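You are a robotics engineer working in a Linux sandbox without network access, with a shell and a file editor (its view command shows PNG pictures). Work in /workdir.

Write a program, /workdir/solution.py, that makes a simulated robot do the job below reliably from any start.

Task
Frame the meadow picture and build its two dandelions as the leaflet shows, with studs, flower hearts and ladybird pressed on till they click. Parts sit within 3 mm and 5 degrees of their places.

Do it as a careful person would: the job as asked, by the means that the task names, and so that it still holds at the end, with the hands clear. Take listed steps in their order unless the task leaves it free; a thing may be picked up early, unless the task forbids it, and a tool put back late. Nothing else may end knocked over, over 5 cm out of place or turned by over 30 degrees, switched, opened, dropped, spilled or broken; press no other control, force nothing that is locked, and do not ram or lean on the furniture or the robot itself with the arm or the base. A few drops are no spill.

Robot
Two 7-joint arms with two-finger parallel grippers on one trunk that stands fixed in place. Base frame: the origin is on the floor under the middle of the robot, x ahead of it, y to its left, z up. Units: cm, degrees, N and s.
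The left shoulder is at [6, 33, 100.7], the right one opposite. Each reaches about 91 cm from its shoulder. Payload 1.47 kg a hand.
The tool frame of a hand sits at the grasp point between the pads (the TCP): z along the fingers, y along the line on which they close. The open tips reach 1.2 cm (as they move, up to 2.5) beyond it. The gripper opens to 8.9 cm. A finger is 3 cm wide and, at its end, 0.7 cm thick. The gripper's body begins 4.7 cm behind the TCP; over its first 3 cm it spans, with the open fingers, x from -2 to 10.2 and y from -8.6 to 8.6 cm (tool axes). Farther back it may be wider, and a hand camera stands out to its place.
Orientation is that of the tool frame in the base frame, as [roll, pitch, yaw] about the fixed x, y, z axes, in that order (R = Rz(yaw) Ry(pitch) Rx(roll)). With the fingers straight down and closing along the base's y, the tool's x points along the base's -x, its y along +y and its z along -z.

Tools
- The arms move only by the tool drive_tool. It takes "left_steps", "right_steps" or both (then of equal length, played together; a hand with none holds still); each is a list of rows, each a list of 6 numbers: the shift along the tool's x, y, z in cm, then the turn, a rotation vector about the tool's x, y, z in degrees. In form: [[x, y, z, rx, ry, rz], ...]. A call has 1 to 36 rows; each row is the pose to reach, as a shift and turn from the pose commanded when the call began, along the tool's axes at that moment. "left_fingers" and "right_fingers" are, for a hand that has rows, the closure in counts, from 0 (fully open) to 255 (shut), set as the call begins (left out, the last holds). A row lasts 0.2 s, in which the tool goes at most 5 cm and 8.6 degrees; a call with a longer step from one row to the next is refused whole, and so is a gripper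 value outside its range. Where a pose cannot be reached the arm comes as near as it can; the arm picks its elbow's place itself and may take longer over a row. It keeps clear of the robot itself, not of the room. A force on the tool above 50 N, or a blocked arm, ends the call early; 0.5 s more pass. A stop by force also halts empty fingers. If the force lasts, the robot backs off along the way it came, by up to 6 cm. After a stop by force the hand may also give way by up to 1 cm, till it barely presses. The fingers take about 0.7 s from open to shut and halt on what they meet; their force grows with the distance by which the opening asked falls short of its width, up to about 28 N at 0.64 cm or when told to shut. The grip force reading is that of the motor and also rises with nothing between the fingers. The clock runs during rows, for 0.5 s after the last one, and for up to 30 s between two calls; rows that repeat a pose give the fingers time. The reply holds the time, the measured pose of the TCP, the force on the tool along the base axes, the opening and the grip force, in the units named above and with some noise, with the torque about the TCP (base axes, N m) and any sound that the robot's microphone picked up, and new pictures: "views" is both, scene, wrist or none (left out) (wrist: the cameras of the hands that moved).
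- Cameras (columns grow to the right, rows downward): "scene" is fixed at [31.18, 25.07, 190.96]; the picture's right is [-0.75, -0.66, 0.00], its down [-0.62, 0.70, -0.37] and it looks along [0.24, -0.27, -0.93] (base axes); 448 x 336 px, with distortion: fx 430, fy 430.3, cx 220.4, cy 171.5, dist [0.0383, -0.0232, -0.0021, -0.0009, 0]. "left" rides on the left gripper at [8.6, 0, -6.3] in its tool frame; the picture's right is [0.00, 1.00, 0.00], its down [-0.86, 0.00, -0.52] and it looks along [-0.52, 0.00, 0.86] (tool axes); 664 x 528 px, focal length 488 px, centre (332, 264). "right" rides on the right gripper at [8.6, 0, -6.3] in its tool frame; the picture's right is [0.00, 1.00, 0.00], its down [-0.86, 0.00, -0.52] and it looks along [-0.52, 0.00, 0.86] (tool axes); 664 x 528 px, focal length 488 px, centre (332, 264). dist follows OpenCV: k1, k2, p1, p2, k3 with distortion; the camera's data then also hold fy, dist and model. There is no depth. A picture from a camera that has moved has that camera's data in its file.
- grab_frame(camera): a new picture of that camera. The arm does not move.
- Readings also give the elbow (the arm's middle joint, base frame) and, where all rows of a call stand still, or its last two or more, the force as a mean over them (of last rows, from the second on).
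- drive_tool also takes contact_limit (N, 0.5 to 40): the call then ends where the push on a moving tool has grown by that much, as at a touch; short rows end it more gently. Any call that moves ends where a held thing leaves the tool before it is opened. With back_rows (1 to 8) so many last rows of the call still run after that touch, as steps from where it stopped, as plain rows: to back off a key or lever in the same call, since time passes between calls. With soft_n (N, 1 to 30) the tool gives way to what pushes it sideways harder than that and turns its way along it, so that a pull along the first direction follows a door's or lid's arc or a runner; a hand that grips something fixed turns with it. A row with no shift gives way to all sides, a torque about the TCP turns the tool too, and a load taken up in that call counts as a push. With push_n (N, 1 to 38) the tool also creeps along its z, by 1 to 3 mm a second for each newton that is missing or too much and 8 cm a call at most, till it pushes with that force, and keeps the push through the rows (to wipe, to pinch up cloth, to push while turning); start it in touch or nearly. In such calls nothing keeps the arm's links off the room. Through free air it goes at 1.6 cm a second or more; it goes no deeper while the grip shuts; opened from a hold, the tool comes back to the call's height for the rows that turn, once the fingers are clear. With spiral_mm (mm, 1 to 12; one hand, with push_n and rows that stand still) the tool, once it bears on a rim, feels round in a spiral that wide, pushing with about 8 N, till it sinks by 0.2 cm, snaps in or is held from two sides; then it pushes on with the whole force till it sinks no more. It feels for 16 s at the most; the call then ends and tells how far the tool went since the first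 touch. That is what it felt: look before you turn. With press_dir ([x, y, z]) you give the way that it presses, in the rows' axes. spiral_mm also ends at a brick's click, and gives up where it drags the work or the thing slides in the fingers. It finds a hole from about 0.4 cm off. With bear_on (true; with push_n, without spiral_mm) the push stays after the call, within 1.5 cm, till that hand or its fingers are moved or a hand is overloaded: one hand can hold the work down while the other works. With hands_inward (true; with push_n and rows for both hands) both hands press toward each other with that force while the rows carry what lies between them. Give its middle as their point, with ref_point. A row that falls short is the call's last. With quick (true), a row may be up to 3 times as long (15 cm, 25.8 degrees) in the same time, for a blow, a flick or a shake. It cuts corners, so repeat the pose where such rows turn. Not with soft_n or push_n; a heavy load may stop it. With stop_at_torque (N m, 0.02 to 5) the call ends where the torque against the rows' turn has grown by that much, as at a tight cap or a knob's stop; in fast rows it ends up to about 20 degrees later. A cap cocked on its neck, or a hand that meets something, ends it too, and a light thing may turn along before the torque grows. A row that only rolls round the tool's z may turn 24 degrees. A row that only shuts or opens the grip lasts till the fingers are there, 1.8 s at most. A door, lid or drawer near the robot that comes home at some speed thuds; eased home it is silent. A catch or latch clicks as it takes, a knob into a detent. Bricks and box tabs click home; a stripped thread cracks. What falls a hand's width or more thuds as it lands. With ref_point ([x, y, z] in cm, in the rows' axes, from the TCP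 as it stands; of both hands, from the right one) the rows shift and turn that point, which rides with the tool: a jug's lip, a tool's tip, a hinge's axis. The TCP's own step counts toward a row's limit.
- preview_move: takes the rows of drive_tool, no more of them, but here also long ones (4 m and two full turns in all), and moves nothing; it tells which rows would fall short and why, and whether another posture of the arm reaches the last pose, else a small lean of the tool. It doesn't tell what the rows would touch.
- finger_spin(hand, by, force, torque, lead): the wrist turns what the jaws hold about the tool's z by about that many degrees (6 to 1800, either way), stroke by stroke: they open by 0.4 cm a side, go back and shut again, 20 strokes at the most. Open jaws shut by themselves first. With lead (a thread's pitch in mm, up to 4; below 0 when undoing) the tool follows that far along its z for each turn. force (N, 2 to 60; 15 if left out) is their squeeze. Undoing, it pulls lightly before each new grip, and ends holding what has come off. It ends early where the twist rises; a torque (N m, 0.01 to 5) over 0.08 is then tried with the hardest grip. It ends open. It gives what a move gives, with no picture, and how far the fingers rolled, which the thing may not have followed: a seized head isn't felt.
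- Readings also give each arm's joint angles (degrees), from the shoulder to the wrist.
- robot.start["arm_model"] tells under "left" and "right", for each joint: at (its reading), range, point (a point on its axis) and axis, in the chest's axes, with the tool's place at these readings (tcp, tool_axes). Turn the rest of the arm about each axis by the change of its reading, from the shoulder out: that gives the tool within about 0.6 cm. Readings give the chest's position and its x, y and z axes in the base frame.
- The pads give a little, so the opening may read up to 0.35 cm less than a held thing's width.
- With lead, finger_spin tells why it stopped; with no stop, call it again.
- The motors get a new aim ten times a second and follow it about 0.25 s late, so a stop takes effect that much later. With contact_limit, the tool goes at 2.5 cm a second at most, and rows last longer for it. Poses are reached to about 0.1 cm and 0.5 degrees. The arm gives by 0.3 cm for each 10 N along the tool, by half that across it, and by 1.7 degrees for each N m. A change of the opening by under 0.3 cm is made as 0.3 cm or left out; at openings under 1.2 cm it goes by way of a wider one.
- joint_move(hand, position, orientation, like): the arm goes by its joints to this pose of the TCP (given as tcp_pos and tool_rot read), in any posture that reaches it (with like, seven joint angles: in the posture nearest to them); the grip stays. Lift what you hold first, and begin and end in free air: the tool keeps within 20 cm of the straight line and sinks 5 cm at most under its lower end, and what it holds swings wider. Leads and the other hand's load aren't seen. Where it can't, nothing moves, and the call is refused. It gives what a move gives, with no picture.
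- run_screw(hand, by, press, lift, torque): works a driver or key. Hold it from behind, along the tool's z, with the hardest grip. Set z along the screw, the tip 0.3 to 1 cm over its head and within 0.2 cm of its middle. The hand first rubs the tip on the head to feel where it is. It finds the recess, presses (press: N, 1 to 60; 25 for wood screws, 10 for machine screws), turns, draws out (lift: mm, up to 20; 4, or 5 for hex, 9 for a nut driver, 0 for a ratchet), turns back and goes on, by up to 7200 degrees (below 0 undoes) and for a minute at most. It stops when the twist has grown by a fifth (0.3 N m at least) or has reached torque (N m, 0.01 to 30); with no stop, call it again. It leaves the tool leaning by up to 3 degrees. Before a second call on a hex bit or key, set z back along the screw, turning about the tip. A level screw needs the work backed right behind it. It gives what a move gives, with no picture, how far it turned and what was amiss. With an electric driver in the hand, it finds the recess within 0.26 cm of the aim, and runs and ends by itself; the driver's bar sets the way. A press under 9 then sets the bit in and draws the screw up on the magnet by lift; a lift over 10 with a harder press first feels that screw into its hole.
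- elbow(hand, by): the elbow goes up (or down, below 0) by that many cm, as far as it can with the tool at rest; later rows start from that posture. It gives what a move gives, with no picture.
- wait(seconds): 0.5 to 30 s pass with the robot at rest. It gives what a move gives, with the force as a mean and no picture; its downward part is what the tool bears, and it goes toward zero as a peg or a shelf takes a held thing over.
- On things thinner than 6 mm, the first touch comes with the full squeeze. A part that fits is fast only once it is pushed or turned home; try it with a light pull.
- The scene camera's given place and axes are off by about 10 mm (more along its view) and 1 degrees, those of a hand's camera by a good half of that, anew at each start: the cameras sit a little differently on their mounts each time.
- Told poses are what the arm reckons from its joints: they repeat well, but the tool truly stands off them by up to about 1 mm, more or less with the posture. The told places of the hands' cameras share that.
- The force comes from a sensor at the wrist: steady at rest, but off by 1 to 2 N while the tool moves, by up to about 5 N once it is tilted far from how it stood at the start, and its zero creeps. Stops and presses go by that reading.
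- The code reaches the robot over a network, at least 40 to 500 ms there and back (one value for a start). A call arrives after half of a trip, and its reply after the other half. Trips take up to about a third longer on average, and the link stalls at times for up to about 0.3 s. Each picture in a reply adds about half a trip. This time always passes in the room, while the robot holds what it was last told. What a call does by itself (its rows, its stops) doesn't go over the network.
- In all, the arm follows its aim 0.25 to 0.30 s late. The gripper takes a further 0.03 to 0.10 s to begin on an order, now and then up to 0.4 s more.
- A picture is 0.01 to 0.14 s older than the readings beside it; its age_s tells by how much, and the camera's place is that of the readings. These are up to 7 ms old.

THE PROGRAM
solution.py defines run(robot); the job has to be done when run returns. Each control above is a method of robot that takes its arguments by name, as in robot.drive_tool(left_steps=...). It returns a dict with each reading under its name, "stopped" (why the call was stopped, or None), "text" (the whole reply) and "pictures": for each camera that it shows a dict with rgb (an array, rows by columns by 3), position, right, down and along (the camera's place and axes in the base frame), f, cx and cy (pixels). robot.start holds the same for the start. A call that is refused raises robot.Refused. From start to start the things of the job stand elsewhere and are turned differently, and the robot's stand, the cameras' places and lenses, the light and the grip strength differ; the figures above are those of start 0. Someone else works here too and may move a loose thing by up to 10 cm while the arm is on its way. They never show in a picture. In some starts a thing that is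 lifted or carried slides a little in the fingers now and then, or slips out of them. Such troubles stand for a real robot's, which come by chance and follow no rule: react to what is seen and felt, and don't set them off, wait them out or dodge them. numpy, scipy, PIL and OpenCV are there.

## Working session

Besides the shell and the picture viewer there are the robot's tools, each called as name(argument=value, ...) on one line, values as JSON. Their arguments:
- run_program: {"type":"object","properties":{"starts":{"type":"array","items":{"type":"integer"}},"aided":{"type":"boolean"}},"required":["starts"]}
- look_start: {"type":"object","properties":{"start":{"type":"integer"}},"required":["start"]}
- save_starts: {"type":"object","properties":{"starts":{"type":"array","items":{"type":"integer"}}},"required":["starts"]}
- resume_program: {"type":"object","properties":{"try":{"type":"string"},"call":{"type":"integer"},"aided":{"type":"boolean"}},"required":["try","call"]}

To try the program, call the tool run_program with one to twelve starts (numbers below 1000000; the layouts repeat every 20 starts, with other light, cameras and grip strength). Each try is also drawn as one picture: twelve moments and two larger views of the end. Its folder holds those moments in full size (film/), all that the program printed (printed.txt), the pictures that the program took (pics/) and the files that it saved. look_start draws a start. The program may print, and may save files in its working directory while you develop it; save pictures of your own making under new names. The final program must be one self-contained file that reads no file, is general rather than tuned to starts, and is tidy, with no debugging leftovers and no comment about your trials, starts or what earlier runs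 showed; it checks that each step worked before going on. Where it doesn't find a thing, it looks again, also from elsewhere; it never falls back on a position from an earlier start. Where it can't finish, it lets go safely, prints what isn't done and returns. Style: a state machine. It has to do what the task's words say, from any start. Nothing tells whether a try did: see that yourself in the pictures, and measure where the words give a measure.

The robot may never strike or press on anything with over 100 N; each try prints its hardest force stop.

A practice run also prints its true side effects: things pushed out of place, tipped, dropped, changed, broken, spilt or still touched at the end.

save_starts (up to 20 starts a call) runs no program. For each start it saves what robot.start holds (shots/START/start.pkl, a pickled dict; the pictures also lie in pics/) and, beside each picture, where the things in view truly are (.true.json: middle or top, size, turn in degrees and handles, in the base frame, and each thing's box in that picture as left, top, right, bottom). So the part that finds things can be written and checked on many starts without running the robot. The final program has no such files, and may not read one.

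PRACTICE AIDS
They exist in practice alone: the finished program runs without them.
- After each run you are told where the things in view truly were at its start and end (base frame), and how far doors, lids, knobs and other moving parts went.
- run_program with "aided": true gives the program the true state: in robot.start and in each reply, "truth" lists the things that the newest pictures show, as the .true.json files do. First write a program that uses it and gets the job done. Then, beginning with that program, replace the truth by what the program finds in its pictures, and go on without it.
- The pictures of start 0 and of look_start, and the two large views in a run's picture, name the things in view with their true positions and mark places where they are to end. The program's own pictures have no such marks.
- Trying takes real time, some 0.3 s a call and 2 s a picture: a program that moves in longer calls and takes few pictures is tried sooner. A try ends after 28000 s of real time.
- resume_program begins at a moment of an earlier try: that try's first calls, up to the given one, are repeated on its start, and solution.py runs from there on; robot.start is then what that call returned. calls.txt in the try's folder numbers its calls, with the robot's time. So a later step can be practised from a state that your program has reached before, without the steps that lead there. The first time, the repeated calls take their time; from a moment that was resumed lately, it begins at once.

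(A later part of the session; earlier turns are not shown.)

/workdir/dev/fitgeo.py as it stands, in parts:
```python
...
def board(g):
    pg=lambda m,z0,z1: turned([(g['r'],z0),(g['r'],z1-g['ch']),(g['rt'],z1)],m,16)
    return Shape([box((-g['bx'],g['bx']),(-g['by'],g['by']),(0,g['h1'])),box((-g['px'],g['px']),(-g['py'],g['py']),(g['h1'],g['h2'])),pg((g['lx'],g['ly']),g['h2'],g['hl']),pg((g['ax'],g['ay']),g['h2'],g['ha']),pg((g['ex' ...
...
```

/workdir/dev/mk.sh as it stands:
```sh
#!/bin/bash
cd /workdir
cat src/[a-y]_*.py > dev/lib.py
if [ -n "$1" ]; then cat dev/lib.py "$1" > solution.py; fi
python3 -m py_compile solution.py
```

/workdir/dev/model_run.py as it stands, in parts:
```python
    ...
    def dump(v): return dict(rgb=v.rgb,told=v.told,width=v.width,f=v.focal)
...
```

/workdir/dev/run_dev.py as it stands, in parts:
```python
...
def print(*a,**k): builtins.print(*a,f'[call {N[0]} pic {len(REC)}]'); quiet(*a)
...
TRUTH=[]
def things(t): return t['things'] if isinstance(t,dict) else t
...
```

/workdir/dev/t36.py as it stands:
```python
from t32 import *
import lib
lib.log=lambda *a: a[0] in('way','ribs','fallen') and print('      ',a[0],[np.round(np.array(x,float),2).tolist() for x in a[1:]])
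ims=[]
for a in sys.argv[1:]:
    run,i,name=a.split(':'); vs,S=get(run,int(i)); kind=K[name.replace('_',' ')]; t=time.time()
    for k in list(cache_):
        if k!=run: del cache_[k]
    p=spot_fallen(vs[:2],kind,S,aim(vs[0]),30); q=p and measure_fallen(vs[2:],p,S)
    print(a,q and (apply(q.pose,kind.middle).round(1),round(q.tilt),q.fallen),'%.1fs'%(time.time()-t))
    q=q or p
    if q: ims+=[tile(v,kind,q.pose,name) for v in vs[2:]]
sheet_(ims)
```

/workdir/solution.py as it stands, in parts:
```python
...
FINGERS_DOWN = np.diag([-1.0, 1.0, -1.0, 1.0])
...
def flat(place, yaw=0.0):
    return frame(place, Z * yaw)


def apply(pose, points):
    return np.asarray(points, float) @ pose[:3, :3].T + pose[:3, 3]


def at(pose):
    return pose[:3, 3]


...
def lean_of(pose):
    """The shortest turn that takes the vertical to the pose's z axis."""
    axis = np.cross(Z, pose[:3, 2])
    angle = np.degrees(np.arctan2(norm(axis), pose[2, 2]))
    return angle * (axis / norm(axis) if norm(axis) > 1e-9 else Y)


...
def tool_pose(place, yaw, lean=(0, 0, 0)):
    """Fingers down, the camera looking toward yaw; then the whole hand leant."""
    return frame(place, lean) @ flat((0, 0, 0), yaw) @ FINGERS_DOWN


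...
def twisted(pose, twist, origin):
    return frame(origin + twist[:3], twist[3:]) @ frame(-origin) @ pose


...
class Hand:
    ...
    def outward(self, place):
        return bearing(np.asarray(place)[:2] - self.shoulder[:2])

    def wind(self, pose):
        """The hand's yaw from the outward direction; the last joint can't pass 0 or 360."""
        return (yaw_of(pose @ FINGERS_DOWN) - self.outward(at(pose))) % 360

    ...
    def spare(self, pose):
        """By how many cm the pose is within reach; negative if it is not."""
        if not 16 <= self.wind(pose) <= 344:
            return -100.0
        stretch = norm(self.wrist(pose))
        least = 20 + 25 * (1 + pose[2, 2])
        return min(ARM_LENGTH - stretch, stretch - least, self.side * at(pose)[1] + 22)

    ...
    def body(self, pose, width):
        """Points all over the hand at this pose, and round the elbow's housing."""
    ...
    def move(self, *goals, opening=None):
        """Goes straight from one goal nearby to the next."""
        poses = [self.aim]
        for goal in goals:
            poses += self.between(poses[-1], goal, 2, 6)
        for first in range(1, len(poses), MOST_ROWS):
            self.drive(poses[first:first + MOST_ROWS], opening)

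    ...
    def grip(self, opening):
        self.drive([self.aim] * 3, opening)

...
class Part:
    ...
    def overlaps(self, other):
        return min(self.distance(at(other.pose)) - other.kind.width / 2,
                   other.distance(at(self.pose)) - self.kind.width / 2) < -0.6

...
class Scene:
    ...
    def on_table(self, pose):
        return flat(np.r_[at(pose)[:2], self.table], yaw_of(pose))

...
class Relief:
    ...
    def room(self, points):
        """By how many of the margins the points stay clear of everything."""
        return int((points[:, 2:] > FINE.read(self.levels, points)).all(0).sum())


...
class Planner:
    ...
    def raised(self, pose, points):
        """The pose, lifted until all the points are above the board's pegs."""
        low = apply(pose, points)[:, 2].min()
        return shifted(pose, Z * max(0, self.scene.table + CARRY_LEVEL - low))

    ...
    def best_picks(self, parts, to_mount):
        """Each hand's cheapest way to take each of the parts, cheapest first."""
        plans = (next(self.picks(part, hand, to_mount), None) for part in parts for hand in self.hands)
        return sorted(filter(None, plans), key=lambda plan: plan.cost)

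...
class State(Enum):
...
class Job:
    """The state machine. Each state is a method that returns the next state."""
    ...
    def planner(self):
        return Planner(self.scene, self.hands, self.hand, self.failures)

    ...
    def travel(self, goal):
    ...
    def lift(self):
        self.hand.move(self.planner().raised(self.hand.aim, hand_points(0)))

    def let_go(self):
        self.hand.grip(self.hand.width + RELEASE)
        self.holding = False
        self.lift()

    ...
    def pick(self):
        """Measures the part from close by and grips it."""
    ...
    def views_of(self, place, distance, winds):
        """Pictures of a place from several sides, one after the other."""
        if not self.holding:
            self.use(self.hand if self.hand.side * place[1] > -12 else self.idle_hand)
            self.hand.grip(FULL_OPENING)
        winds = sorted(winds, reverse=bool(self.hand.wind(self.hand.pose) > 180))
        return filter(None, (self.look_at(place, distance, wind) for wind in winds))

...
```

run_program(starts=[3,1,2,4,5,6], aided=true)

```text
start 3: the program ran to its end; ended at 1217 s after 647 calls; force stops 0; side effects: none; picture: runs/034_start3/film.png
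truly, at the start (base frame, cm): long frame rail middle [46.6, -1.7, 74.9], turned -90.0 degrees; short frame rail middle [68.6, -21.7, 74.9], turned 12.0 degrees; long frame rail middle [52.4, 2.3, 74.9], turned -88.0 degrees; short frame rail middle [78.6, -34.0, 74.9], turned -30.0 degrees; calyx middle [61.8, 15.1, 74.4], turned 0.0 degrees; wide petal ring middle [43.8, 28.7, 74.4], turned -132.0 degrees; small petal ring middle [53.6, 19.0, 74.4], turned 174.0 degrees; calyx middle [70.6, 15.0, 74.4], turned 101.0 degrees; wide petal ring middle [54.8, 36.3, 74.4], turned 127.0 degrees; small petal ring middle [60.1, 22.2, 74.4], turned -179.0 degrees; corner stud middle [45.8, -27.4, 74.7], turned 10.0 degrees; corner stud middle [59.5, -33.6, 74.7], turned -22.0 degrees; corner stud middle [54.8, -27.3, 74.7], turned -132.0 degrees; corner stud middle [44.2, -19.0, 74.7], turned 140.0 degrees; flower heart middle [41.8, 18.0, 74.7], turned -179.0 degrees; flower heart middle [47.6, 21.7, 74.7], turned -32.0 degrees
truly, at the end (base frame, cm): long frame rail middle [75.2, -3.5, 76.1], turned 90.0 degrees; short frame rail middle [66.5, -15.1, 76.1], turned 0.0 degrees; long frame rail middle [57.9, -3.4, 76.1], turned -90.0 degrees; short frame rail middle [66.6, 8.3, 76.1], turned 0.0 degrees; calyx middle [69.5, -6.5, 76.1], turned 85.0 degrees; wide petal ring middle [69.5, -6.4, 77.0], turned 82.0 degrees; small petal ring middle [69.5, -6.4, 77.9], turned 150.0 degrees; corner stud middle [75.3, 8.2, 77.7], turned -39.0 degrees; corner stud middle [75.2, -15.2, 77.7], turned -118.0 degrees; corner stud middle [57.8, -15.1, 77.7], turned 140.0 degrees; flower heart middle [69.5, -6.4, 79.2], turned -47.0 degrees; ladybird button middle [62.9, -10.4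, 76.5], turned -91.0 degrees; meadow picture middle [66.6, -3.4, 76.6], turned -90.0 degrees; dandelion leaflet middle [89.8, -3.1, 87.3], turned -90.0 degrees
    # 155 drive_tool stopped in row 8 (right hand): the arm was blocked (forearm on something outside); the commanded pose is now the measured one [('the right forearm leant on something, up to 22 N', '')] [call 155 pic 41]
ALIGN: test drop of short rail [call 157 pic 41]
    LOST [78.62, -33.98, 80.77] short rail [call 159 pic 41]
SEARCH | call 225 pic 60 t 470 ['short rail'] [call 225 pic 60]
ALIGN: test drop of yellow wide ring [call 450 pic 108]
    LOST [43.75, 28.59, 80.85] yellow wide ring [call 452 pic 108]
    FOUND [44.81, 28.77, 74.51] 0.0 False [('wide petal ring', [44.8, 28.7, 74.4], 0)] yellow wide ring [call 465 pic 113]
ALIGN: test drop of yellow heart [call 544 pic 131]
    LOST [41.83, 17.96, 80.87] yellow heart [call 546 pic 131]
    FOUND [41.84, 18.07, 74.8] 0.0 False [('flower heart', [41.9, 18.1, 74.7], 0)] yellow heart [call 558 pic 136]
The picture is finished. [call 637 pic 154]
VERDICT OK [] ladybird -0.8 board moved [0.0, 0.0] 0.0 [call 647 pic 157]
END calls 647 pics 157 t 1217.3 real 666 MB 419 [call 647 pic 157]

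start 1: the program ran to its end; ended at 967 s after 473 calls; force stops 0; side effects: none; picture: runs/034_start1/film.png
truly, at the start (base frame, cm): long frame rail middle [40.8, -1.0, 74.9], turned 99.0 degrees; short frame rail middle [53.5, -21.8, 74.9], turned -13.0 degrees; long frame rail middle [47.6, -0.3, 74.9], turned -88.0 degrees; short frame rail middle [55.3, -28.7, 74.9], turned 180.0 degrees; calyx middle [83.1, 28.0, 74.4], turned 8.0 degrees; wide petal ring middle [66.2, 33.2, 74.4], turned -83.0 degrees; small petal ring middle [63.7, 14.5, 74.4], turned -111.0 degrees; calyx middle [50.2, 32.0, 74.4], turned 101.0 degrees; wide petal ring middle [51.4, 19.3, 74.4], turned 22.0 degrees; small petal ring middle [75.0, 25.3, 74.4], turned 77.0 degrees; corner stud middle [41.7, -35.7, 74.7], turned 145.0 degrees; corner stud middle [44.4, -40.3, 74.7], turned 161.0 degrees; corner stud middle [75.3, -29.3, 74.7], turned -58.0 degrees; corner stud middle [50.2, -34.0, 74.7], turned 100.0 degrees; flower heart middle [38.2, 18.8, 74.7], turned -172.0 degrees; flower heart middle [59.2, 29.6, 74.7], turned -115.0 degrees
truly, at the end (base frame, cm): long frame rail middle [67.5, -3.6, 76.1], turned -90.0 degrees; short frame rail middle [58.8, -15.3, 76.1], turned 0.0 degrees; long frame rail middle [50.0, -3.5, 76.1], turned -90.0 degrees; short frame rail middle [59.1, -9.6, 77.6], turned 180.0 degrees; calyx middle [83.1, 28.0, 74.4], turned 8.0 degrees; wide petal ring middle [66.2, 33.2, 74.4], turned -83.0 degrees; small petal ring middle [63.7, 14.5, 74.4], turned -111.0 degrees; calyx middle [50.2, 32.0, 74.4], turned 101.0 degrees; wide petal ring middle [51.4, 19.3, 74.4], turned 22.0 degrees; small petal ring middle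 [75.0, 25.3, 74.4], turned 77.0 degrees; corner stud middle [41.7, -35.7, 74.7], turned 145.0 degrees; corner stud middle [44.4, -40.3, 74.7], turned 161.0 degrees; corner stud middle [75.3, -29.3, 74.7], turned -58.0 degrees; corner stud middle [50.2, -34.0, 74.7], turned 100.0 degrees; flower heart middle [38.2, 18.8, 74.7], turned -172.0 degrees; flower heart middle [59.2, 29.6, 74.7], turned -115.0 degrees
PICK: the fingers hold 1.59 cm, not a short rail [call 143 pic 39]
PICK: the short rail is not where it was [call 148 pic 40]
ALIGN: test drop of short rail [call 169 pic 43]
    LOST [59.04, -11.59, 80.79] short rail [call 171 pic 43]
SEARCH | call 230 pic 59 t 476 ['short rail'] [call 230 pic 59]
SEARCH | call 268 pic 69 t 553 ['short rail'] [call 268 pic 69]
SEARCH | call 322 pic 85 t 658 ['short rail'] [call 322 pic 85]
SEARCH | call 363 pic 97 t 740 ['short rail'] [call 363 pic 97]
SEARCH | call 440 pic 120 t 892 ['short rail'] [call 440 pic 120]
No short rail was found. [call 469 pic 128]
Not done: short rail (left side), stud (near right corner), stud (far right corner), stud (near left corner), stud (far left corner), calyx (left flower), calyx (right flower), yellow wide ring (left flower), white wide ring (right flower), orange small ring (left flower), grey small ring (right flower), yellow heart (left flower), brown heart (right flower), ladybird (meadow) [call 473 pic 128]
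VERDICT FAIL unfinished [call 473 pic 128]
END calls 473 pics 128 t 967.0 real 537 MB 396 [call 473 pic 128]

start 2: the program ran to its end; ended at 2185 s after 1012 calls; force stops 0; side effects: none; picture: runs/034_start2/film.png
truly, at the start (base frame, cm): long frame rail middle [55.6, -4.8, 74.9], turned 90.0 degrees; short frame rail middle [76.2, -22.0, 74.9], turned 7.0 degrees; long frame rail middle [61.5, -2.9, 74.9], turned 92.0 degrees; short frame rail middle [77.2, -27.8, 74.9], turned 0.0 degrees; calyx middle [84.1, 15.5, 74.4], turned -89.0 degrees; wide petal ring middle [60.9, 26.4, 74.4], turned 77.0 degrees; small petal ring middle [61.4, 17.8, 74.4], turned 43.0 degrees; calyx middle [70.5, 32.9, 74.4], turned 150.0 degrees; wide petal ring middle [80.4, 28.4, 74.4], turned 163.0 degrees; small petal ring middle [74.7, 18.5, 74.4], turned 108.0 degrees; corner stud middle [63.1, -31.5, 74.7], turned 44.0 degrees; corner stud middle [76.6, -35.9, 74.7], turned 65.0 degrees; corner stud middle [64.0, -43.1, 74.7], turned 13.0 degrees; corner stud middle [60.3, -20.5, 74.7], turned 154.0 degrees; flower heart middle [54.3, 13.9, 74.7], turned -139.0 degrees; flower heart middle [69.7, 15.6, 74.7], turned -7.0 degrees
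truly, at the end (base frame, cm): long frame rail middle [69.4, -3.2, 76.1], turned -90.0 degrees; short frame rail middle [60.8, -14.9, 76.1], turned 0.0 degrees; long frame rail middle [52.0, -3.2, 76.1], turned 90.0 degrees; short frame rail middle [60.7, 8.5, 76.1], turned 0.0 degrees; calyx middle [63.7, -6.3, 76.1], turned -62.0 degrees; wide petal ring middle [63.0, 2.0, 77.0], turned 50.0 degrees; small petal ring middle [62.9, 2.0, 77.9], turned 28.0 degrees; calyx middle [63.0, 1.9, 76.1], turned 105.0 degrees; wide petal ring middle [63.8, -6.2, 77.0], turned 134.0 degrees; small petal ring middle [63.8, -6.2, 77.9], turned 93.0 degrees; corner stud middle [69.5, -14.9, 77.7], turned 58.0 degrees; corner stud middle [52.0, 8.5, 77.7], turned 109.0 degrees; corner stud middle [69.4, 8.5, 77.7], turned 60.0 degrees; corner stud middle [52.1, -14.9, 77.7], turned 154.0 degrees; flower heart middle [62.9, 2.0, 79.2], turned -65.0 degrees; flower heart middle [66.0, 25.0, 74.7], turned 3.0 degrees
   LOST [65.99, 23.02, 74.0] brown heart [call 632 pic 141]
    FOUND [65.17, 23.04, 75.0] 90.0 True [('flower heart', [65.2, 23.1, 75.0], 90)] brown heart [call 647 pic 146]
    LOST [65.99, 23.01, 74.0] brown heart [call 662 pic 146]
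    FOUND [65.93, 22.98, 74.39] 179.47 True [('flower heart', [65.9, 23.0, 74.7], 0)] brown heart [call 677 pic 151]
    LOST [66.04, 22.94, 74.0] brown heart [call 692 pic 151]
    FOUND [66.71, 24.75, 74.87] 178.73 True [('flower heart', [66.7, 24.8, 74.8], 180)] brown heart [call 707 pic 156]
    LOST [66.02, 24.96, 74.0] brown heart [call 722 pic 156]
    FOUND [65.96, 24.94, 75.04] 91.36 True [('flower heart', [66.0, 25.0, 75.0], 90)] brown heart [call 737 pic 161]
    LOST [66.01, 24.97, 74.0] brown heart [call 752 pic 161]
    FOUND [65.73, 25.05, 74.36] 176.55 True [('flower heart', [65.7, 25.1, 74.7], 0)] brown heart [call 767 pic 166]
    LOST [66.0, 25.05, 74.0] brown heart [call 782 pic 166]
    FOUND [65.57, 25.29, 75.03] 89.65 True [('flower heart', [65.5, 25.3, 75.0], 90)] brown heart [call 797 pic 171]
    LOST [66.01, 24.99, 74.0] brown heart [call 812 pic 171]
    FOUND [65.99, 24.92, 74.38] 177.76 True [('flower heart', [66.0, 24.9, 74.7], 0)] brown heart [call 827 pic 176]
    LOST [66.01, 24.97, 74.0] brown heart [call 842 pic 176]
    FOUND [65.42, 25.08, 75.02] 90.28 True [('flower heart', [65.4, 25.1, 75.0], 90)] brown heart [call 857 pic 181]
    LOST [66.02, 25.01, 74.0] brown heart [call 872 pic 181]
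    FOUND [66.1, 25.02, 74.37] 177.12 True [('flower heart', [66.1, 25.0, 74.7], 0)] brown heart [call 887 pic 186]
    LOST [66.01, 25.0, 74.0] brown heart [call 902 pic 186]
    FOUND [65.97, 25.43, 75.03] 88.12 True [('flower heart', [66.0, 25.5, 75.0], 86)] brown heart [call 917 pic 191]
    LOST [66.03, 25.01, 74.0] brown heart [call 932 pic 191]
    FOUND [66.12, 24.89, 74.37] 178.87 True [('flower heart', [66.1, 24.9, 74.7], 0)] brown heart [call 947 pic 196]
    LOST [65.97, 25.06, 74.0] brown heart [call 962 pic 196]
    FOUND [65.58, 25.39, 74.98] 89.34 True [('flower heart', [65.6, 25.4, 75.0], 90)] brown heart [call 977 pic 201]
    LOST [65.97, 25.03, 74.0] brown heart [call 992 pic 201]
    FOUND [66.0, 25.01, 74.35] 178.46 True [('flower heart', [66.0, 25.0, 74.7], 0)] brown heart [call 1007 pic 206]
Not done: brown heart (right flower), ladybird (meadow) [call 1012 pic 206]
VERDICT FAIL unfinished [call 1012 pic 206]
END calls 1012 pics 206 t 2185.2 real 1091 MB 457 [call 1012 pic 206]

start 4: the program ran to its end; ended at 752 s after 327 calls; force stops 0; side effects: none; picture: runs/034_start4/film.png
truly, at the start (base frame, cm): long frame rail middle [56.1, 1.5, 74.9], turned -90.0 degrees; short frame rail middle [72.4, -31.0, 74.9], turned -13.0 degrees; long frame rail middle [63.3, -0.6, 74.9], turned -91.0 degrees; short frame rail middle [71.3, -19.8, 74.9], turned -13.0 degrees; calyx middle [88.4, 30.5, 74.4], turned 43.0 degrees; wide petal ring middle [72.8, 25.7, 74.4], turned -90.0 degrees; small petal ring middle [58.0, 41.1, 74.4], turned 41.0 degrees; calyx middle [81.7, 20.4, 74.4], turned 21.0 degrees; wide petal ring middle [77.1, 39.2, 74.4], turned -34.0 degrees; small petal ring middle [64.4, 35.5, 74.4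], turned -176.0 degrees; corner stud middle [52.0, -7.5, 74.7], turned 2.0 degrees; corner stud middle [56.5, -30.1, 74.7], turned 0.0 degrees; corner stud middle [54.8, -18.4, 74.7], turned 3.0 degrees; corner stud middle [58.6, -24.4, 74.7], turned 92.0 degrees; flower heart middle [68.5, 42.6, 74.7], turned -117.0 degrees; flower heart middle [66.7, 18.1, 74.7], turned 39.0 degrees
truly, at the end (base frame, cm): long frame rail middle [68.4, -21.7, 74.9], turned 156.0 degrees; short frame rail middle [72.4, -31.1, 74.9], turned -14.0 degrees; long frame rail middle [53.0, 1.3, 76.1], turned 90.0 degrees; short frame rail middle [71.6, -19.2, 74.9], turned -19.0 degrees; calyx middle [88.4, 30.5, 74.4], turned 43.0 degrees; wide petal ring middle [72.8, 25.7, 74.4], turned -90.0 degrees; small petal ring middle [58.0, 41.1, 74.4], turned 41.0 degrees; calyx middle [81.7, 20.4, 74.4], turned 21.0 degrees; wide petal ring middle [77.1, 39.2, 74.4], turned -34.0 degrees; small petal ring middle [64.4, 35.5, 74.4], turned -176.0 degrees; corner stud middle [53.9, -23.0, 74.7], turned -59.0 degrees; corner stud middle [56.5, -30.1, 74.7], turned 0.0 degrees; corner stud middle [54.7, -18.4, 74.7], turned 3.0 degrees; corner stud middle [58.5, -24.7, 74.7], turned 90.0 degrees; flower heart middle [68.5, 42.6, 74.7], turned -117.0 degrees; flower heart middle [66.7, 18.1, 74.7], turned 39.0 degrees
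ALIGN: test drop of long rail [call 90 pic 25]
    LOST [63.24, -0.55, 81.1] long rail [call 92 pic 25]
    FOUND [60.84, -1.42, 74.9] 179.48 True [('long frame rail', [60.9, -1.4, 74.9], 180)] long rail [call 108 pic 30]
HAND_OVER | call 118 pic 30 t 287  [call 118 pic 30]
    # 218 drive_tool stopped in row 5 (right hand): the arm was blocked (forearm on something outside); the commanded pose is now the measured one [('the right forearm leant on something, up to 54 N', '')] [call 218 pic 44]
ALIGN: test drop of long rail [call 220 pic 44]
    LOST [65.64, -29.41, 80.9] long rail [call 222 pic 44]
SEARCH | call 297 pic 66 t 680 ['long rail'] [call 297 pic 66]
No way was found to take the long rail. [call 322 pic 72]
SEARCH | call 322 pic 72 t 735 [] [call 322 pic 72]
No way was found to take the long rail. [call 322 pic 72]
SEARCH | call 322 pic 72 t 735 [] [call 322 pic 72]
No way was found to take the long rail. [call 322 pic 72]
SEARCH | call 322 pic 72 t 735 [] [call 322 pic 72]
No way was found to take the long rail. [call 322 pic 72]
Not done: long rail (far side), short rail (right side), short rail (left side), stud (near right corner), stud (far right corner), stud (near left corner), stud (far left corner), calyx (left flower), calyx (right flower), yellow wide ring (left flower), white wide ring (right flower), orange small ring (left flower), grey small ring (right flower), yellow heart (left flower), brown heart (right flower), ladybird (meadow) [call 327 pic 72]
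VERDICT FAIL unfinished [call 327 pic 72]
END calls 327 pics 72 t 752.0 real 400 MB 419 [call 327 pic 72]

start 5: the program ran to its end; ended at 1465 s after 802 calls; force stops 0; side effects: none; picture: runs/034_start5/film.png
truly, at the start (base frame, cm): long frame rail middle [47.0, 6.9, 74.9], turned -90.0 degrees; short frame rail middle [67.2, -17.0, 74.9], turned 0.0 degrees; long frame rail middle [53.0, -5.5, 74.9], turned -92.0 degrees; short frame rail middle [63.7, -30.9, 74.9], turned -92.0 degrees; calyx middle [53.4, 20.7, 74.4], turned -103.0 degrees; wide petal ring middle [70.9, 28.7, 74.4], turned 83.0 degrees; small petal ring middle [45.7, 29.1, 74.4], turned 41.0 degrees; calyx middle [83.9, 30.9, 74.4], turned -90.0 degrees; wide petal ring middle [67.8, 20.1, 74.4], turned -103.0 degrees; small petal ring middle [58.2, 34.4, 74.4], turned -83.0 degrees; corner stud middle [54.0, -35.8, 74.7], turned 173.0 degrees; corner stud middle [43.1, -36.6, 74.7], turned 17.0 degrees; corner stud middle [55.2, -23.2, 74.7], turned -180.0 degrees; corner stud middle [47.8, -15.4, 74.7], turned -39.0 degrees; flower heart middle [63.8, 32.8, 74.7], turned 75.0 degrees; flower heart middle [59.5, 26.9, 74.7], turned -138.0 degrees
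truly, at the end (base frame, cm): long frame rail middle [75.3, 1.4, 76.1], turned 90.0 degrees; short frame rail middle [66.6, -10.3, 76.1], turned 0.0 degrees; long frame rail middle [57.9, 1.4, 76.1], turned -90.0 degrees; short frame rail middle [66.6, 13.0, 76.1], turned 0.0 degrees; calyx middle [68.8, 6.6, 76.1], turned -118.0 degrees; wide petal ring middle [68.8, 6.5, 77.0], turned 43.0 degrees; small petal ring middle [68.7, 6.5, 77.9], turned 13.0 degrees; calyx middle [69.5, -1.6, 76.1], turned -162.0 degrees; wide petal ring middle [69.5, -1.6, 77.0], turned -149.0 degrees; small petal ring middle [69.8, 9.3, 77.3], turned -91.0 degrees; corner stud middle [57.9, 13.1, 77.7], turned -143.0 degrees; corner stud middle [75.3, 13.0, 77.7], turned 62.0 degrees; corner stud middle [75.2, -10.4, 77.7], turned -165.0 degrees; corner stud middle [57.8, -10.3, 77.7], turned -128.0 degrees; flower heart middle [68.8, 6.6, 79.2], turned 45.0 degrees; flower heart middle [69.6, -1.6, 79.2], turned -169.0 degrees
 FOUND [51.69, -14.6, 74.8] 176.37 True [('corner stud', [51.7, -14.6, 74.7], 180)] stud [call 237 pic 61]
    LOST [45.97, -19.01, 74.03] stud [call 252 pic 61]
    FOUND [45.87, -19.04, 74.97] 90.19 True [('corner stud', [45.8, -19.1, 74.9], 90)] stud [call 267 pic 66]
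    LOST [46.03, -19.0, 74.03] stud [call 282 pic 66]
    FOUND [45.99, -19.17, 74.73] 0.0 False [('corner stud', [46.0, -19.2, 74.7], 0)] stud [call 297 pic 71]
    # 305 drive_tool stopped in row 4 (right hand): the held thing left the tool; the commanded pose is now the measured one [] [call 305 pic 73]
ALIGN: stopped in row 4 (right hand): the held thing left the tool; the commanded pose is now the measured one [call 305 pic 73]
    LOST [45.99, -19.22, 80.79] stud [call 307 pic 73]
    FOUND [45.64, -10.25, 74.87] 133.09 True [('corner stud', [45.6, -10.3, 74.8], 133)] stud [call 319 pic 78]
    LOST [45.96, -17.04, 74.03] stud [call 334 pic 78]
    FOUND [45.51, -16.35, 74.73] 0.0 False [('corner stud', [45.5, -16.4, 74.7], 0)] stud [call 349 pic 83]
ALIGN: test drop of calyx [call 505 pic 114]
    LOST [59.22, 2.78, 80.85] calyx [call 507 pic 114]
    FOUND [60.0, 3.17, 78.03] 75.6 True [('calyx', [59.5, 2.6, 77.3], 4)] calyx [call 521 pic 119]
    # 535 joint_move stopped (right hand): the held thing left the tool; the commanded pose is now the measured one [] [call 535 pic 119]
RELAY: stopped (right hand): the held thing left the tool; the commanded pose is now the measured one [call 535 pic 119]
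    LOST [61.8, 9.44, 80.38] calyx [call 537 pic 119]
    FOUND [60.16, 11.91, 76.12] 54.84 True [('calyx', [60.2, 11.2, 74.4], 0)] calyx [call 550 pic 124]
    LOST [58.0, 16.95, 74.02] calyx [call 568 pic 124]
    FOUND [56.51, 19.16, 74.47] 0.0 False [('calyx', [56.5, 19.1, 74.4], 0)] calyx [call 582 pic 129]
ALIGN: test drop of white wide ring [call 628 pic 139]
    LOST [67.8, 19.98, 80.91] white wide ring [call 630 pic 139]
    FOUND [68.16, 20.57, 74.47] 0.0 False [('wide petal ring', [68.2, 20.4, 74.4], 0)] white wide ring [call 643 pic 144]
ALIGN: test drop of grey small ring [call 692 pic 154]
    LOST [56.92, 3.47, 80.81] grey small ring [call 694 pic 154]
The picture is finished. [call 786 pic 174]
VERDICT FAIL [('grey small ring (right flower)', 'wide petal ring', [-0.04, 0.06, -0.95]), ('ladybird (meadow)', 'short frame rail', [3.68, -4.67, -0.45])] ladybird 90.2 board moved [0.0, 0.0] 0.0 [call 802 pic 179]
END calls 802 pics 179 t 1464.6 real 784 MB 407 [call 802 pic 179]

start 6: the program ran to its end; ended at 1453 s after 771 calls; force stops 0; side effects: none; picture: runs/034_start6/film.png
truly, at the start (base frame, cm): long frame rail middle [39.7, 2.7, 74.9], turned -96.0 degrees; short frame rail middle [62.1, -23.3, 74.9], turned 0.0 degrees; long frame rail middle [46.7, -0.4, 74.9], turned -85.0 degrees; short frame rail middle [71.7, -38.7, 74.9], turned 137.0 degrees; calyx middle [78.1, 24.8, 74.4], turned -153.0 degrees; wide petal ring middle [52.7, 30.4, 74.4], turned -174.0 degrees; small petal ring middle [58.1, 14.5, 74.4], turned -176.0 degrees; calyx middle [64.2, 28.5, 74.4], turned 31.0 degrees; wide petal ring middle [68.1, 17.1, 74.4], turned -73.0 degrees; small petal ring middle [39.0, 33.9, 74.4], turned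 18.0 degrees; corner stud middle [46.2, -19.7, 74.7], turned -148.0 degrees; corner stud middle [39.7, -20.5, 74.7], turned 27.0 degrees; corner stud middle [51.1, -29.7, 74.7], turned -76.0 degrees; corner stud middle [40.0, -43.3, 74.7], turned 25.0 degrees; flower heart middle [54.6, 20.8, 74.7], turned 62.0 degrees; flower heart middle [37.9, 25.0, 74.7], turned -155.0 degrees
truly, at the end (base frame, cm): long frame rail middle [53.0, -3.6, 76.1], turned -91.0 degrees; short frame rail middle [61.5, -15.5, 76.1], turned -1.0 degrees; long frame rail middle [70.3, -3.9, 76.1], turned 89.0 degrees; short frame rail middle [61.7, 7.9, 76.1], turned -1.0 degrees; calyx middle [64.5, -6.8, 76.1], turned 116.0 degrees; wide petal ring middle [63.8, 1.3, 77.0], turned 156.0 degrees; small petal ring middle [63.8, 1.3, 77.9], turned 168.0 degrees; calyx middle [63.8, 1.3, 76.1], turned -14.0 degrees; wide petal ring middle [64.5, -6.8, 77.0], turned -104.0 degrees; small petal ring middle [64.5, -6.9, 77.9], turned -28.0 degrees; corner stud middle [52.7, -15.4, 77.7], turned -148.0 degrees; corner stud middle [53.0, 8.0, 77.7], turned 42.0 degrees; corner stud middle [70.1, -15.6, 77.7], turned 69.0 degrees; corner stud middle [70.4, 7.8, 77.7], turned 66.0 degrees; flower heart middle [63.8, 1.4, 79.2], turned -14.0 degrees; flower heart middle [64.5, -6.8, 79.2], turned 129.0 degrees
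ALIGN: test drop of long rail [call 106 pic 28]
    LOST [55.86, 1.23, 80.88] long rail [call 108 pic 28]
    FOUND [55.93, 0.83, 77.76] 5.09 True [('long frame rail', [56.0, 0.8, 77.7], 6)] long rail [call 124 pic 33]
    LOST [44.01, 1.06, 74.0] long rail [call 136 pic 33]
    FOUND [43.91, 1.1, 74.9] 0.0 False [('long frame rail', [44.1, 1.1, 74.9], 0)] long rail [call 170 pic 43]
ALIGN: test drop of short rail [call 201 pic 50]
    LOST [62.11, -23.14, 80.87] short rail [call 203 pic 50]
    FOUND [63.33, -20.62, 75.1] 178.04 True [('short frame rail', [63.4, -20.6, 74.9], 180)] short rail [call 217 pic 55]
HAND_OVER | call 223 pic 55 t 449  [call 223 pic 55]
    spiral [0.5, 0.08] [0.03, -0.07, 0.04] short rail [call 245 pic 59]
    # 264 drive_tool None [('right hand out of reach, approached as far as the arm can', 'row 6 (row 6: the arm is stretched; short by 0.4 cm and 5.0 degrees)')] [call 264 pic 62]
ALIGN: test drop of short rail [call 266 pic 62]
    LOST [71.87, -38.13, 80.45] short rail [call 268 pic 62]
    FOUND [74.56, -36.13, 75.41] 176.21 True [('short frame rail', [74.6, -36.3, 74.9], 180)] short rail [call 282 pic 67]
HAND_OVER | call 288 pic 67 t 577  [call 288 pic 67]
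    spiral [0.59, 0.73] [-0.02, -0.13, 0.69] short rail [call 312 pic 71]
INSERT: the short rail did not go onto its peg [call 312 pic 71]
SET_ASIDE | call 313 pic 71 t 639  [call 313 pic 71]
ALIGN: test drop of stud [call 379 pic 84]
    LOST [59.91, -23.14, 80.81] stud [call 381 pic 84]
    FOUND [62.6, -23.36, 74.85] 132.91 True [('corner stud', [62.6, -23.4, 74.8], 133)] stud [call 393 pic 89]
    LOST [63.97, -22.98, 74.0] stud [call 408 pic 89]
    FOUND [63.52, -23.61, 74.7] 0.0 False [('corner stud', [63.6, -23.7, 74.7], 0)] stud [call 424 pic 94]
RETAKE | call 616 pic 135 t 1181  [call 616 pic 135]
ALIGN: test drop of ladybird [call 691 pic 149]
    LOST [58.12, -39.44, 80.82] ladybird [call 693 pic 149]
    FOUND [58.13, -39.91, 74.85] 0.0 False [('ladybird button', [58.2, -40.0, 74.8], 0)] ladybird [call 709 pic 154]
The picture is finished. [call 755 pic 163]
VERDICT FAIL [('ladybird (meadow)', 'short frame rail', [3.64, -4.75, -0.45])] ladybird 89.7 board moved [-0.2, -0.3] -0.7 [call 771 pic 168]
END calls 771 pics 168 t 1452.5 real 809 MB 426 [call 771 pic 168]
```

```bash
cd /workdir && grep -A14 "LOST" runs/034_start3/log.txt | head -16 | cut -c1-130; grep -A14 "LOST" runs/034_start1/log.txt | head -16| cut -c1-130; grep -A40 "HAND_OVER" runs/034_start4/log.txt | cut -c1-130|head -60; python3 dev/t36.py 034_start3:41:short_rail 034_start1:43:short_rail 034_start4:44:long_rail 034_start5:114:calyx 034_start5:119:calyx 034_start5:154:grey_small_ring 034_start2:146:brown_heart
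```

```text
    LOST [78.62, -33.98, 80.77]
    fallen 0.51 [81.57, -32.93, 75.42] 43.16
    fallen 0.53 [81.46, -33.18, 75.61] 97.82
    way [[61.0, 0.57, 2.0], [-46.0, 0.47, 3.0], [-76.0, 0.44, 178.0], [-133.0, 0.4, 177.0]]
    board 0.8 [0.04, 0.0, -0.02] -0.28 bare 0.2 [0.02, 0.05, 0.0] 0.18
    check short rail (left side) 0.0 0.0 nan
    board 0.91 [-0.05, 0.01, -0.0] 0.26 bare 0.82 [-0.02, 0.01, 0.0] 0.02
    check short rail (left side) 0.0 0.0 nan
    check short rail (left side) 0.0 0.0 nan
    fallen 0.4 [79.58, -31.24, 75.49] 45.91
    fallen 0.54 [81.2, -33.17, 75.54] 104.34
    way [[-37.0, 0.48, 177.0], [-58.0, 0.49, 176.0], [-130.0, 0.46, 177.0], [-137.0, 0.4, 177.0]]
    board 0.81 [0.04, -0.05, -0.02] -0.3 bare 0.61 [0.04, 0.07, 0.0] 0.18
    check short rail (left side) 0.0 0.0 nan
    board 0.85 [-0.08, -0.05, -0.0] 0.09 bare 0.73 [-0.01, 0.01, 0.0] 0.05
--
    LOST [59.04, -11.59, 80.79]
    fallen 0.37 [34.46, 0.87, 75.47] 119.12
    board 0.89 [-0.05, 0.0, 0.03] -0.01 bare 0.88 [-0.0, 0.05, 0.0] 0.0
    check short rail (left side) 0.21 0.04 0.1
    board 0.84 [0.0, -0.01, 0.04] 0.04 bare 0.9 [0.02, -0.02, 0.0] 0.01
    check short rail (left side) 0.65 0.02 0.25
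    fallen 0.36 [34.22, 0.97, 75.3] 123.86
    board 0.85 [0.01, 0.01, 0.01] 0.01 bare 0.89 [0.01, -0.02, 0.0] -0.03
    check short rail (left side) 0.61 0.08 0.27
    board 0.88 [-0.04, 0.01, 0.03] 0.09 bare 0.9 [-0.01, -0.02, 0.0] -0.09
    check short rail (left side) 0.15 0.06 0.15
    fallen 0.29 [58.48, 7.97, 76.52] 11.53
    board 0.85 [0.05, 0.02, 0.02] -0.07 bare 0.85 [-0.0, -0.0, 0.0] -0.03
    check short rail (left side) 0.55 0.07 0.22
    board 0.94 [0.09, 0.11, 0.05] 0.21 bare 0.98 [0.04, 0.0, 0.0] 0.0
HAND_OVER | call 118 pic 30 t 287 
    grip 0.99 [-0.06, 0.03, -0.13] [-0.02, 0.97, -0.06]
    width 2.6
    grip 0.9 [-0.07, 0.04, 0.28] [-0.04, 3.31, 0.26]
    board 0.98 [-0.05, -0.02, 0.01] 0.12 bare 0.98 [-0.0, -0.0, 0.0] 0.0
    pegs 1.0 [0.0, 0.01, 0.0]
    touch [0.01, 0.01, -0.08]
    grip 0.81 [-0.01, 0.01, -0.0] [0.07, 0.34, 0.03]
    insert [-0.3, 0.05] 2.65 False
    board 0.82 [0.01, -0.04, -0.02] 0.04 bare 0.82 [0.0, -0.0, 0.0] 0.0
    check long rail (near side) 0.97 0.03 0.42
PICK stud [52.  -7.5] right wind 151 lean 0 cost 0.0 spot [ 54. -23.] | call 142 pic 34 t 343 real 207
    width 1.87
    grip 0.93 [0.03, 0.0, 0.05] [-0.0, -0.31, 0.0]
RELAY | call 150 pic 36 t 360 
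    grip 0.83 [-0.01, 0.01, -0.01] [-0.0, -0.31, 0.0]
PICK long rail [56.1  1.5] right wind 236 lean 0 cost 0.1 spot [ 66. -39.] | call 157 pic 37 t 378 real 226
    width 2.6
    grip 1.0 [-0.01, 0.0, -0.06] [0.0, -0.12, 0.14]
RELAY | call 165 pic 39 t 395 
    grip 1.0 [0.0, 0.0, 0.01] [0.0, 0.02, 0.0]
SLIDE | call 175 pic 40 t 416 [-15.0, 0.0, 0.0]
    board 0.89 [0.05, 0.03, 0.04] -0.15 bare 0.78 [-0.01, 0.01, 0.0] 0.02
    width 2.6
    board 0.47 [0.06, -0.07, 0.02] -0.16 bare 1.0 [0.02, -0.02, 0.0] 0.03
    slid [0.12, -0.07, -0.02] 0.05
PICK long rail [ 66. -39.] right wind 185 lean 0 cost 7.1 spot None | call 195 pic 42 t 460 real 261
    width 2.6
    grip 0.9 [0.03, 0.0, -0.01] [0.11, -0.2, -0.03]
    # 218 drive_tool stopped in row 5 (right hand): the arm was blocked (forearm on something outside); the commanded pose is now 
ALIGN: test drop of long rail
RECOVER | call 220 pic 44 t 509 
FIND_FALLEN | call 222 pic 44 t 512 
    LOST [65.64, -29.41, 80.9]
    fallen 0.48 [67.28, -21.64, 75.92] 102.87
    fallen 0.48 [67.33, -21.74, 75.75] 101.4
    way [[47.0, 0.58, 178.0], [-15.0, 0.49, 3.0], [-22.0, 0.48, 4.0], [-25.0, 0.48, 92.0]]
    board 0.97 [-0.1, -0.06, 0.01] 0.02 bare 0.98 [0.0, -0.0, 0.0] 0.07
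    check long rail (far side) 0.05 0.03 0.09
    board 0.9 [-0.03, 0.04, 0.01] -0.1 bare 0.84 [-0.0, -0.01, 0.0] 0.05
    check long rail (far side) 0.62 0.01 0.18
       fallen [0.51, [81.61, -32.94, 75.43], 43.23]
       fallen [0.53, [81.14, -33.23, 75.46], 96.23]
       way [[[-188.0, 0.36, 88.0], [-217.0, 0.45, 178.0], [-220.0, 0.43, 178.0], [-222.0, 0.33, 87.0]]]
034_start3:41:short_rail None 5.7s
       fallen [0.37, [34.3, 0.85, 75.3], 118.49]
034_start1:43:short_rail None 0.7s
       fallen [0.48, [67.22, -21.6, 75.94], 104.15]
       fallen [0.48, [66.86, -21.57, 75.68], 99.66]
       way [[[112.0, 0.59, 1.0], [98.0, 0.58, 1.0], [93.0, 0.57, 179.0], [69.0, 0.62, 179.0]]]
034_start4:44:long_rail None 5.5s
       fallen [0.57, [60.39, 3.13, 78.28], 64.02]
       fallen [0.6, [60.04, 3.11, 78.02], 106.16]
       ribs [[4.09]]
034_start5:114:calyx (array([60. ,  3.1, 78. ]), 74, True) 1.5s
       fallen [0.71, [60.03, 11.4, 76.18], 52.11]
       fallen [0.71, [60.18, 11.93, 76.12], 53.68]
       ribs [[3.92, 3.69]]
034_start5:119:calyx (array([60.2, 11.9, 76.1]), 54, True) 1.5s
       fallen [0.44, [79.2, 10.97, 75.44], 43.9]
       fallen [0.25, [78.89, 9.55, 74.58], 4.32]
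034_start5:154:grey_small_ring None 1.2s
       fallen [0.78, [65.92, 22.99, 74.75], 0.64]
       fallen [0.79, [65.98, 22.96, 74.83], 6.65]
       way [[[184.0, 0.94, 179.0], [156.0, 1.0, 2.0], [57.0, 0.64, 138.0], [56.0, 0.68, 42.0]]]
034_start2:146:brown_heart (array([65.9, 23. , 74.4]), 179, True) 4.2s
```

View /workdir/v/s1.png

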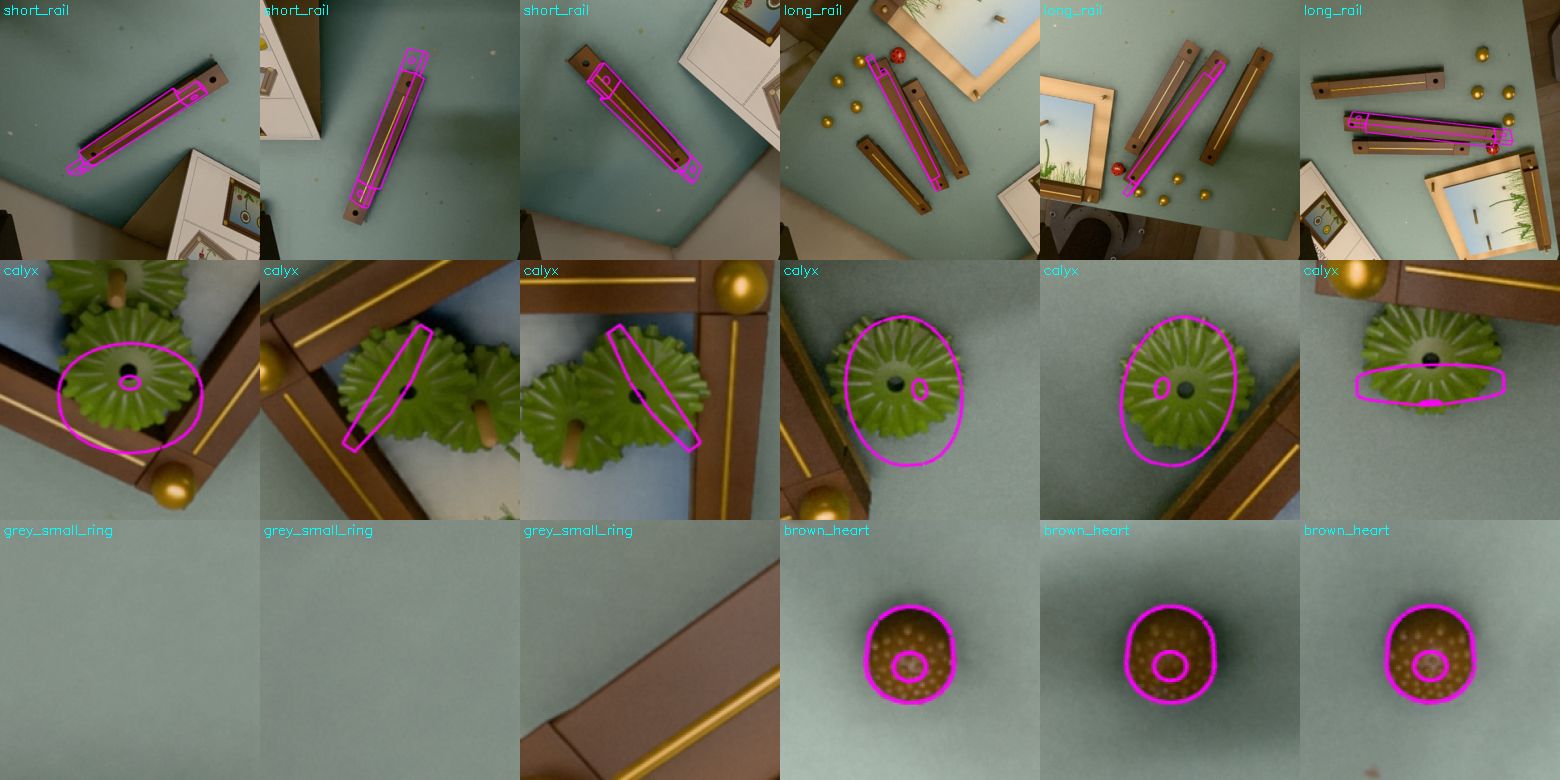

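```bash
cd /workdir && cat > dev/drops.py <<'E'

_choose0=Job.choose; SAMPLES=[]
def _choose(job):
    sc=job.scene; seed=int(abs(job.robot.start['left_joint angles'][0]+job.robot.start['right_tcp_pos'][0])*100); rng=np.random.default_rng(seed)
    if len(sc.mounted)<STAGE(at(sc.home)): return _choose0(job)
    todo=[p for p in sc.loose]; todo.sort(key=lambda p:(not p.kind.is_rail,rng.random())); n=0
    for part in todo:
        if n>=9: break
        try:
            kind=part.kind; part=min((p for p in sc.loose if p.kind is kind and not p.fallen),key=lambda p:norm(at(p.pose)-at(part.pose)),default=None)
            plans=part and job.planner().best_picks([part],True)
            if not plans: continue
            job.plan=p=plans[0]; p.spot=part.pose; job.now='pick'; keep=[q for q in sc.loose if q.fallen]
            st=Job.pick(job); sc.loose=[q for q in sc.loose if not any(q.overlaps(k) for k in keep) and not q.fallen]+keep
            if st is not State.RELAY: continue
            hand=job.hand; a=at(hand.aim)
            for _ in range(30):
                b=apply(sc.board,(rng.uniform(-9,9),rng.uniform(-12,12),0)); u=rng.choice([.4,.75,1,1]); g=np.r_[(a+(b-a)*u)[:2],a[2]]
                goal=job.planner().raised(tool_pose(g,hand.outward(g)+np.clip(hand.wind(hand.aim)+rng.uniform(-60,60),30,330),lean_of(hand.aim@FINGERS_DOWN)),at(p.grip)[None])
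                if hand.spare(goal)>1 and job.planner().relief().room(hand.body(goal,5))>=2: break
            job.travel(goal); place=at(sc.on_table(hand.aim@p.grip))
            if not kind.is_rail: hand.move(twisted(goal,np.r_[0,0,.3,flat((0,0,0),hand.outward(at(goal))+rng.uniform(-50,50))[:3,1]*-rng.uniform(0,25)],at(goal)))
            hand.grip(hand.width+2); job.holding=False; hand.move(goal); job.lift(); job.now='lost'; i=len(REC); n+=1
            list(job.views_of(place,kind.length+30,(100,260)))
            known=[apply(q.pose,q.kind.middle) for q in sc.loose]+[apply(sc.board@s.seat,s.kind.middle) for s in sc.mounted]
            word={'ladybird':'ladyb'}.get(kind.name,kind.name.split()[-1])
            def mine(k): return min([t for _,tt in TRUTH[-k:] for t in things(tt) if word in t['name'] and abs(max(t['size'])-kind.length)<.4 and min(norm(t['centre']-q) for q in known+[Z])>.7],key=lambda t:norm(t['centre']-place),default=None)
            t=mine(2); aim=np.array(t['centre']) if t else place
            if aim[2]<70: continue
            j=len(REC); list(job.views_of(aim,kind.length+19,(60,180,300))); t=mine(3) or t
            print('SAMPLE',kind.name,i,t and (t['centre'],t['tilt']))
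            if t:
                SAMPLES.append(dict(kind=kind.name,far=(i,j),near=(j,len(REC)),place=place,truth=t,ground=np.packbits(sc.ground)))
                pickle.dump(SAMPLES,open('samples.pkl','wb'))
                sc.loose.append(Part(kind,flat(np.array(t['centre'])-kind.middle,t['yaw']),Counter({kind:99}),fallen=True))
        except (Trouble,job.robot.Refused) as e: print('trouble',e); job.let_go()
    return State.DONE
Job.choose=_choose
verdict=lambda *a:None
_st=[]
def STAGE(h):
    if not _st: _st.append(int(np.random.default_rng(int(JOB[0].robot.start['left_joint angles'][0]*-10)%1000).choice(CHOICES)))
    return _st[0]
E
dev/mk.sh dev/run_dev.py; echo "CHOICES=[0,1,2,2,3,3,6,8,10,12]" >> solution.py; cat dev/drops.py >> solution.py; python3 -m py_compile solution.py
```

```text
(no output)
```

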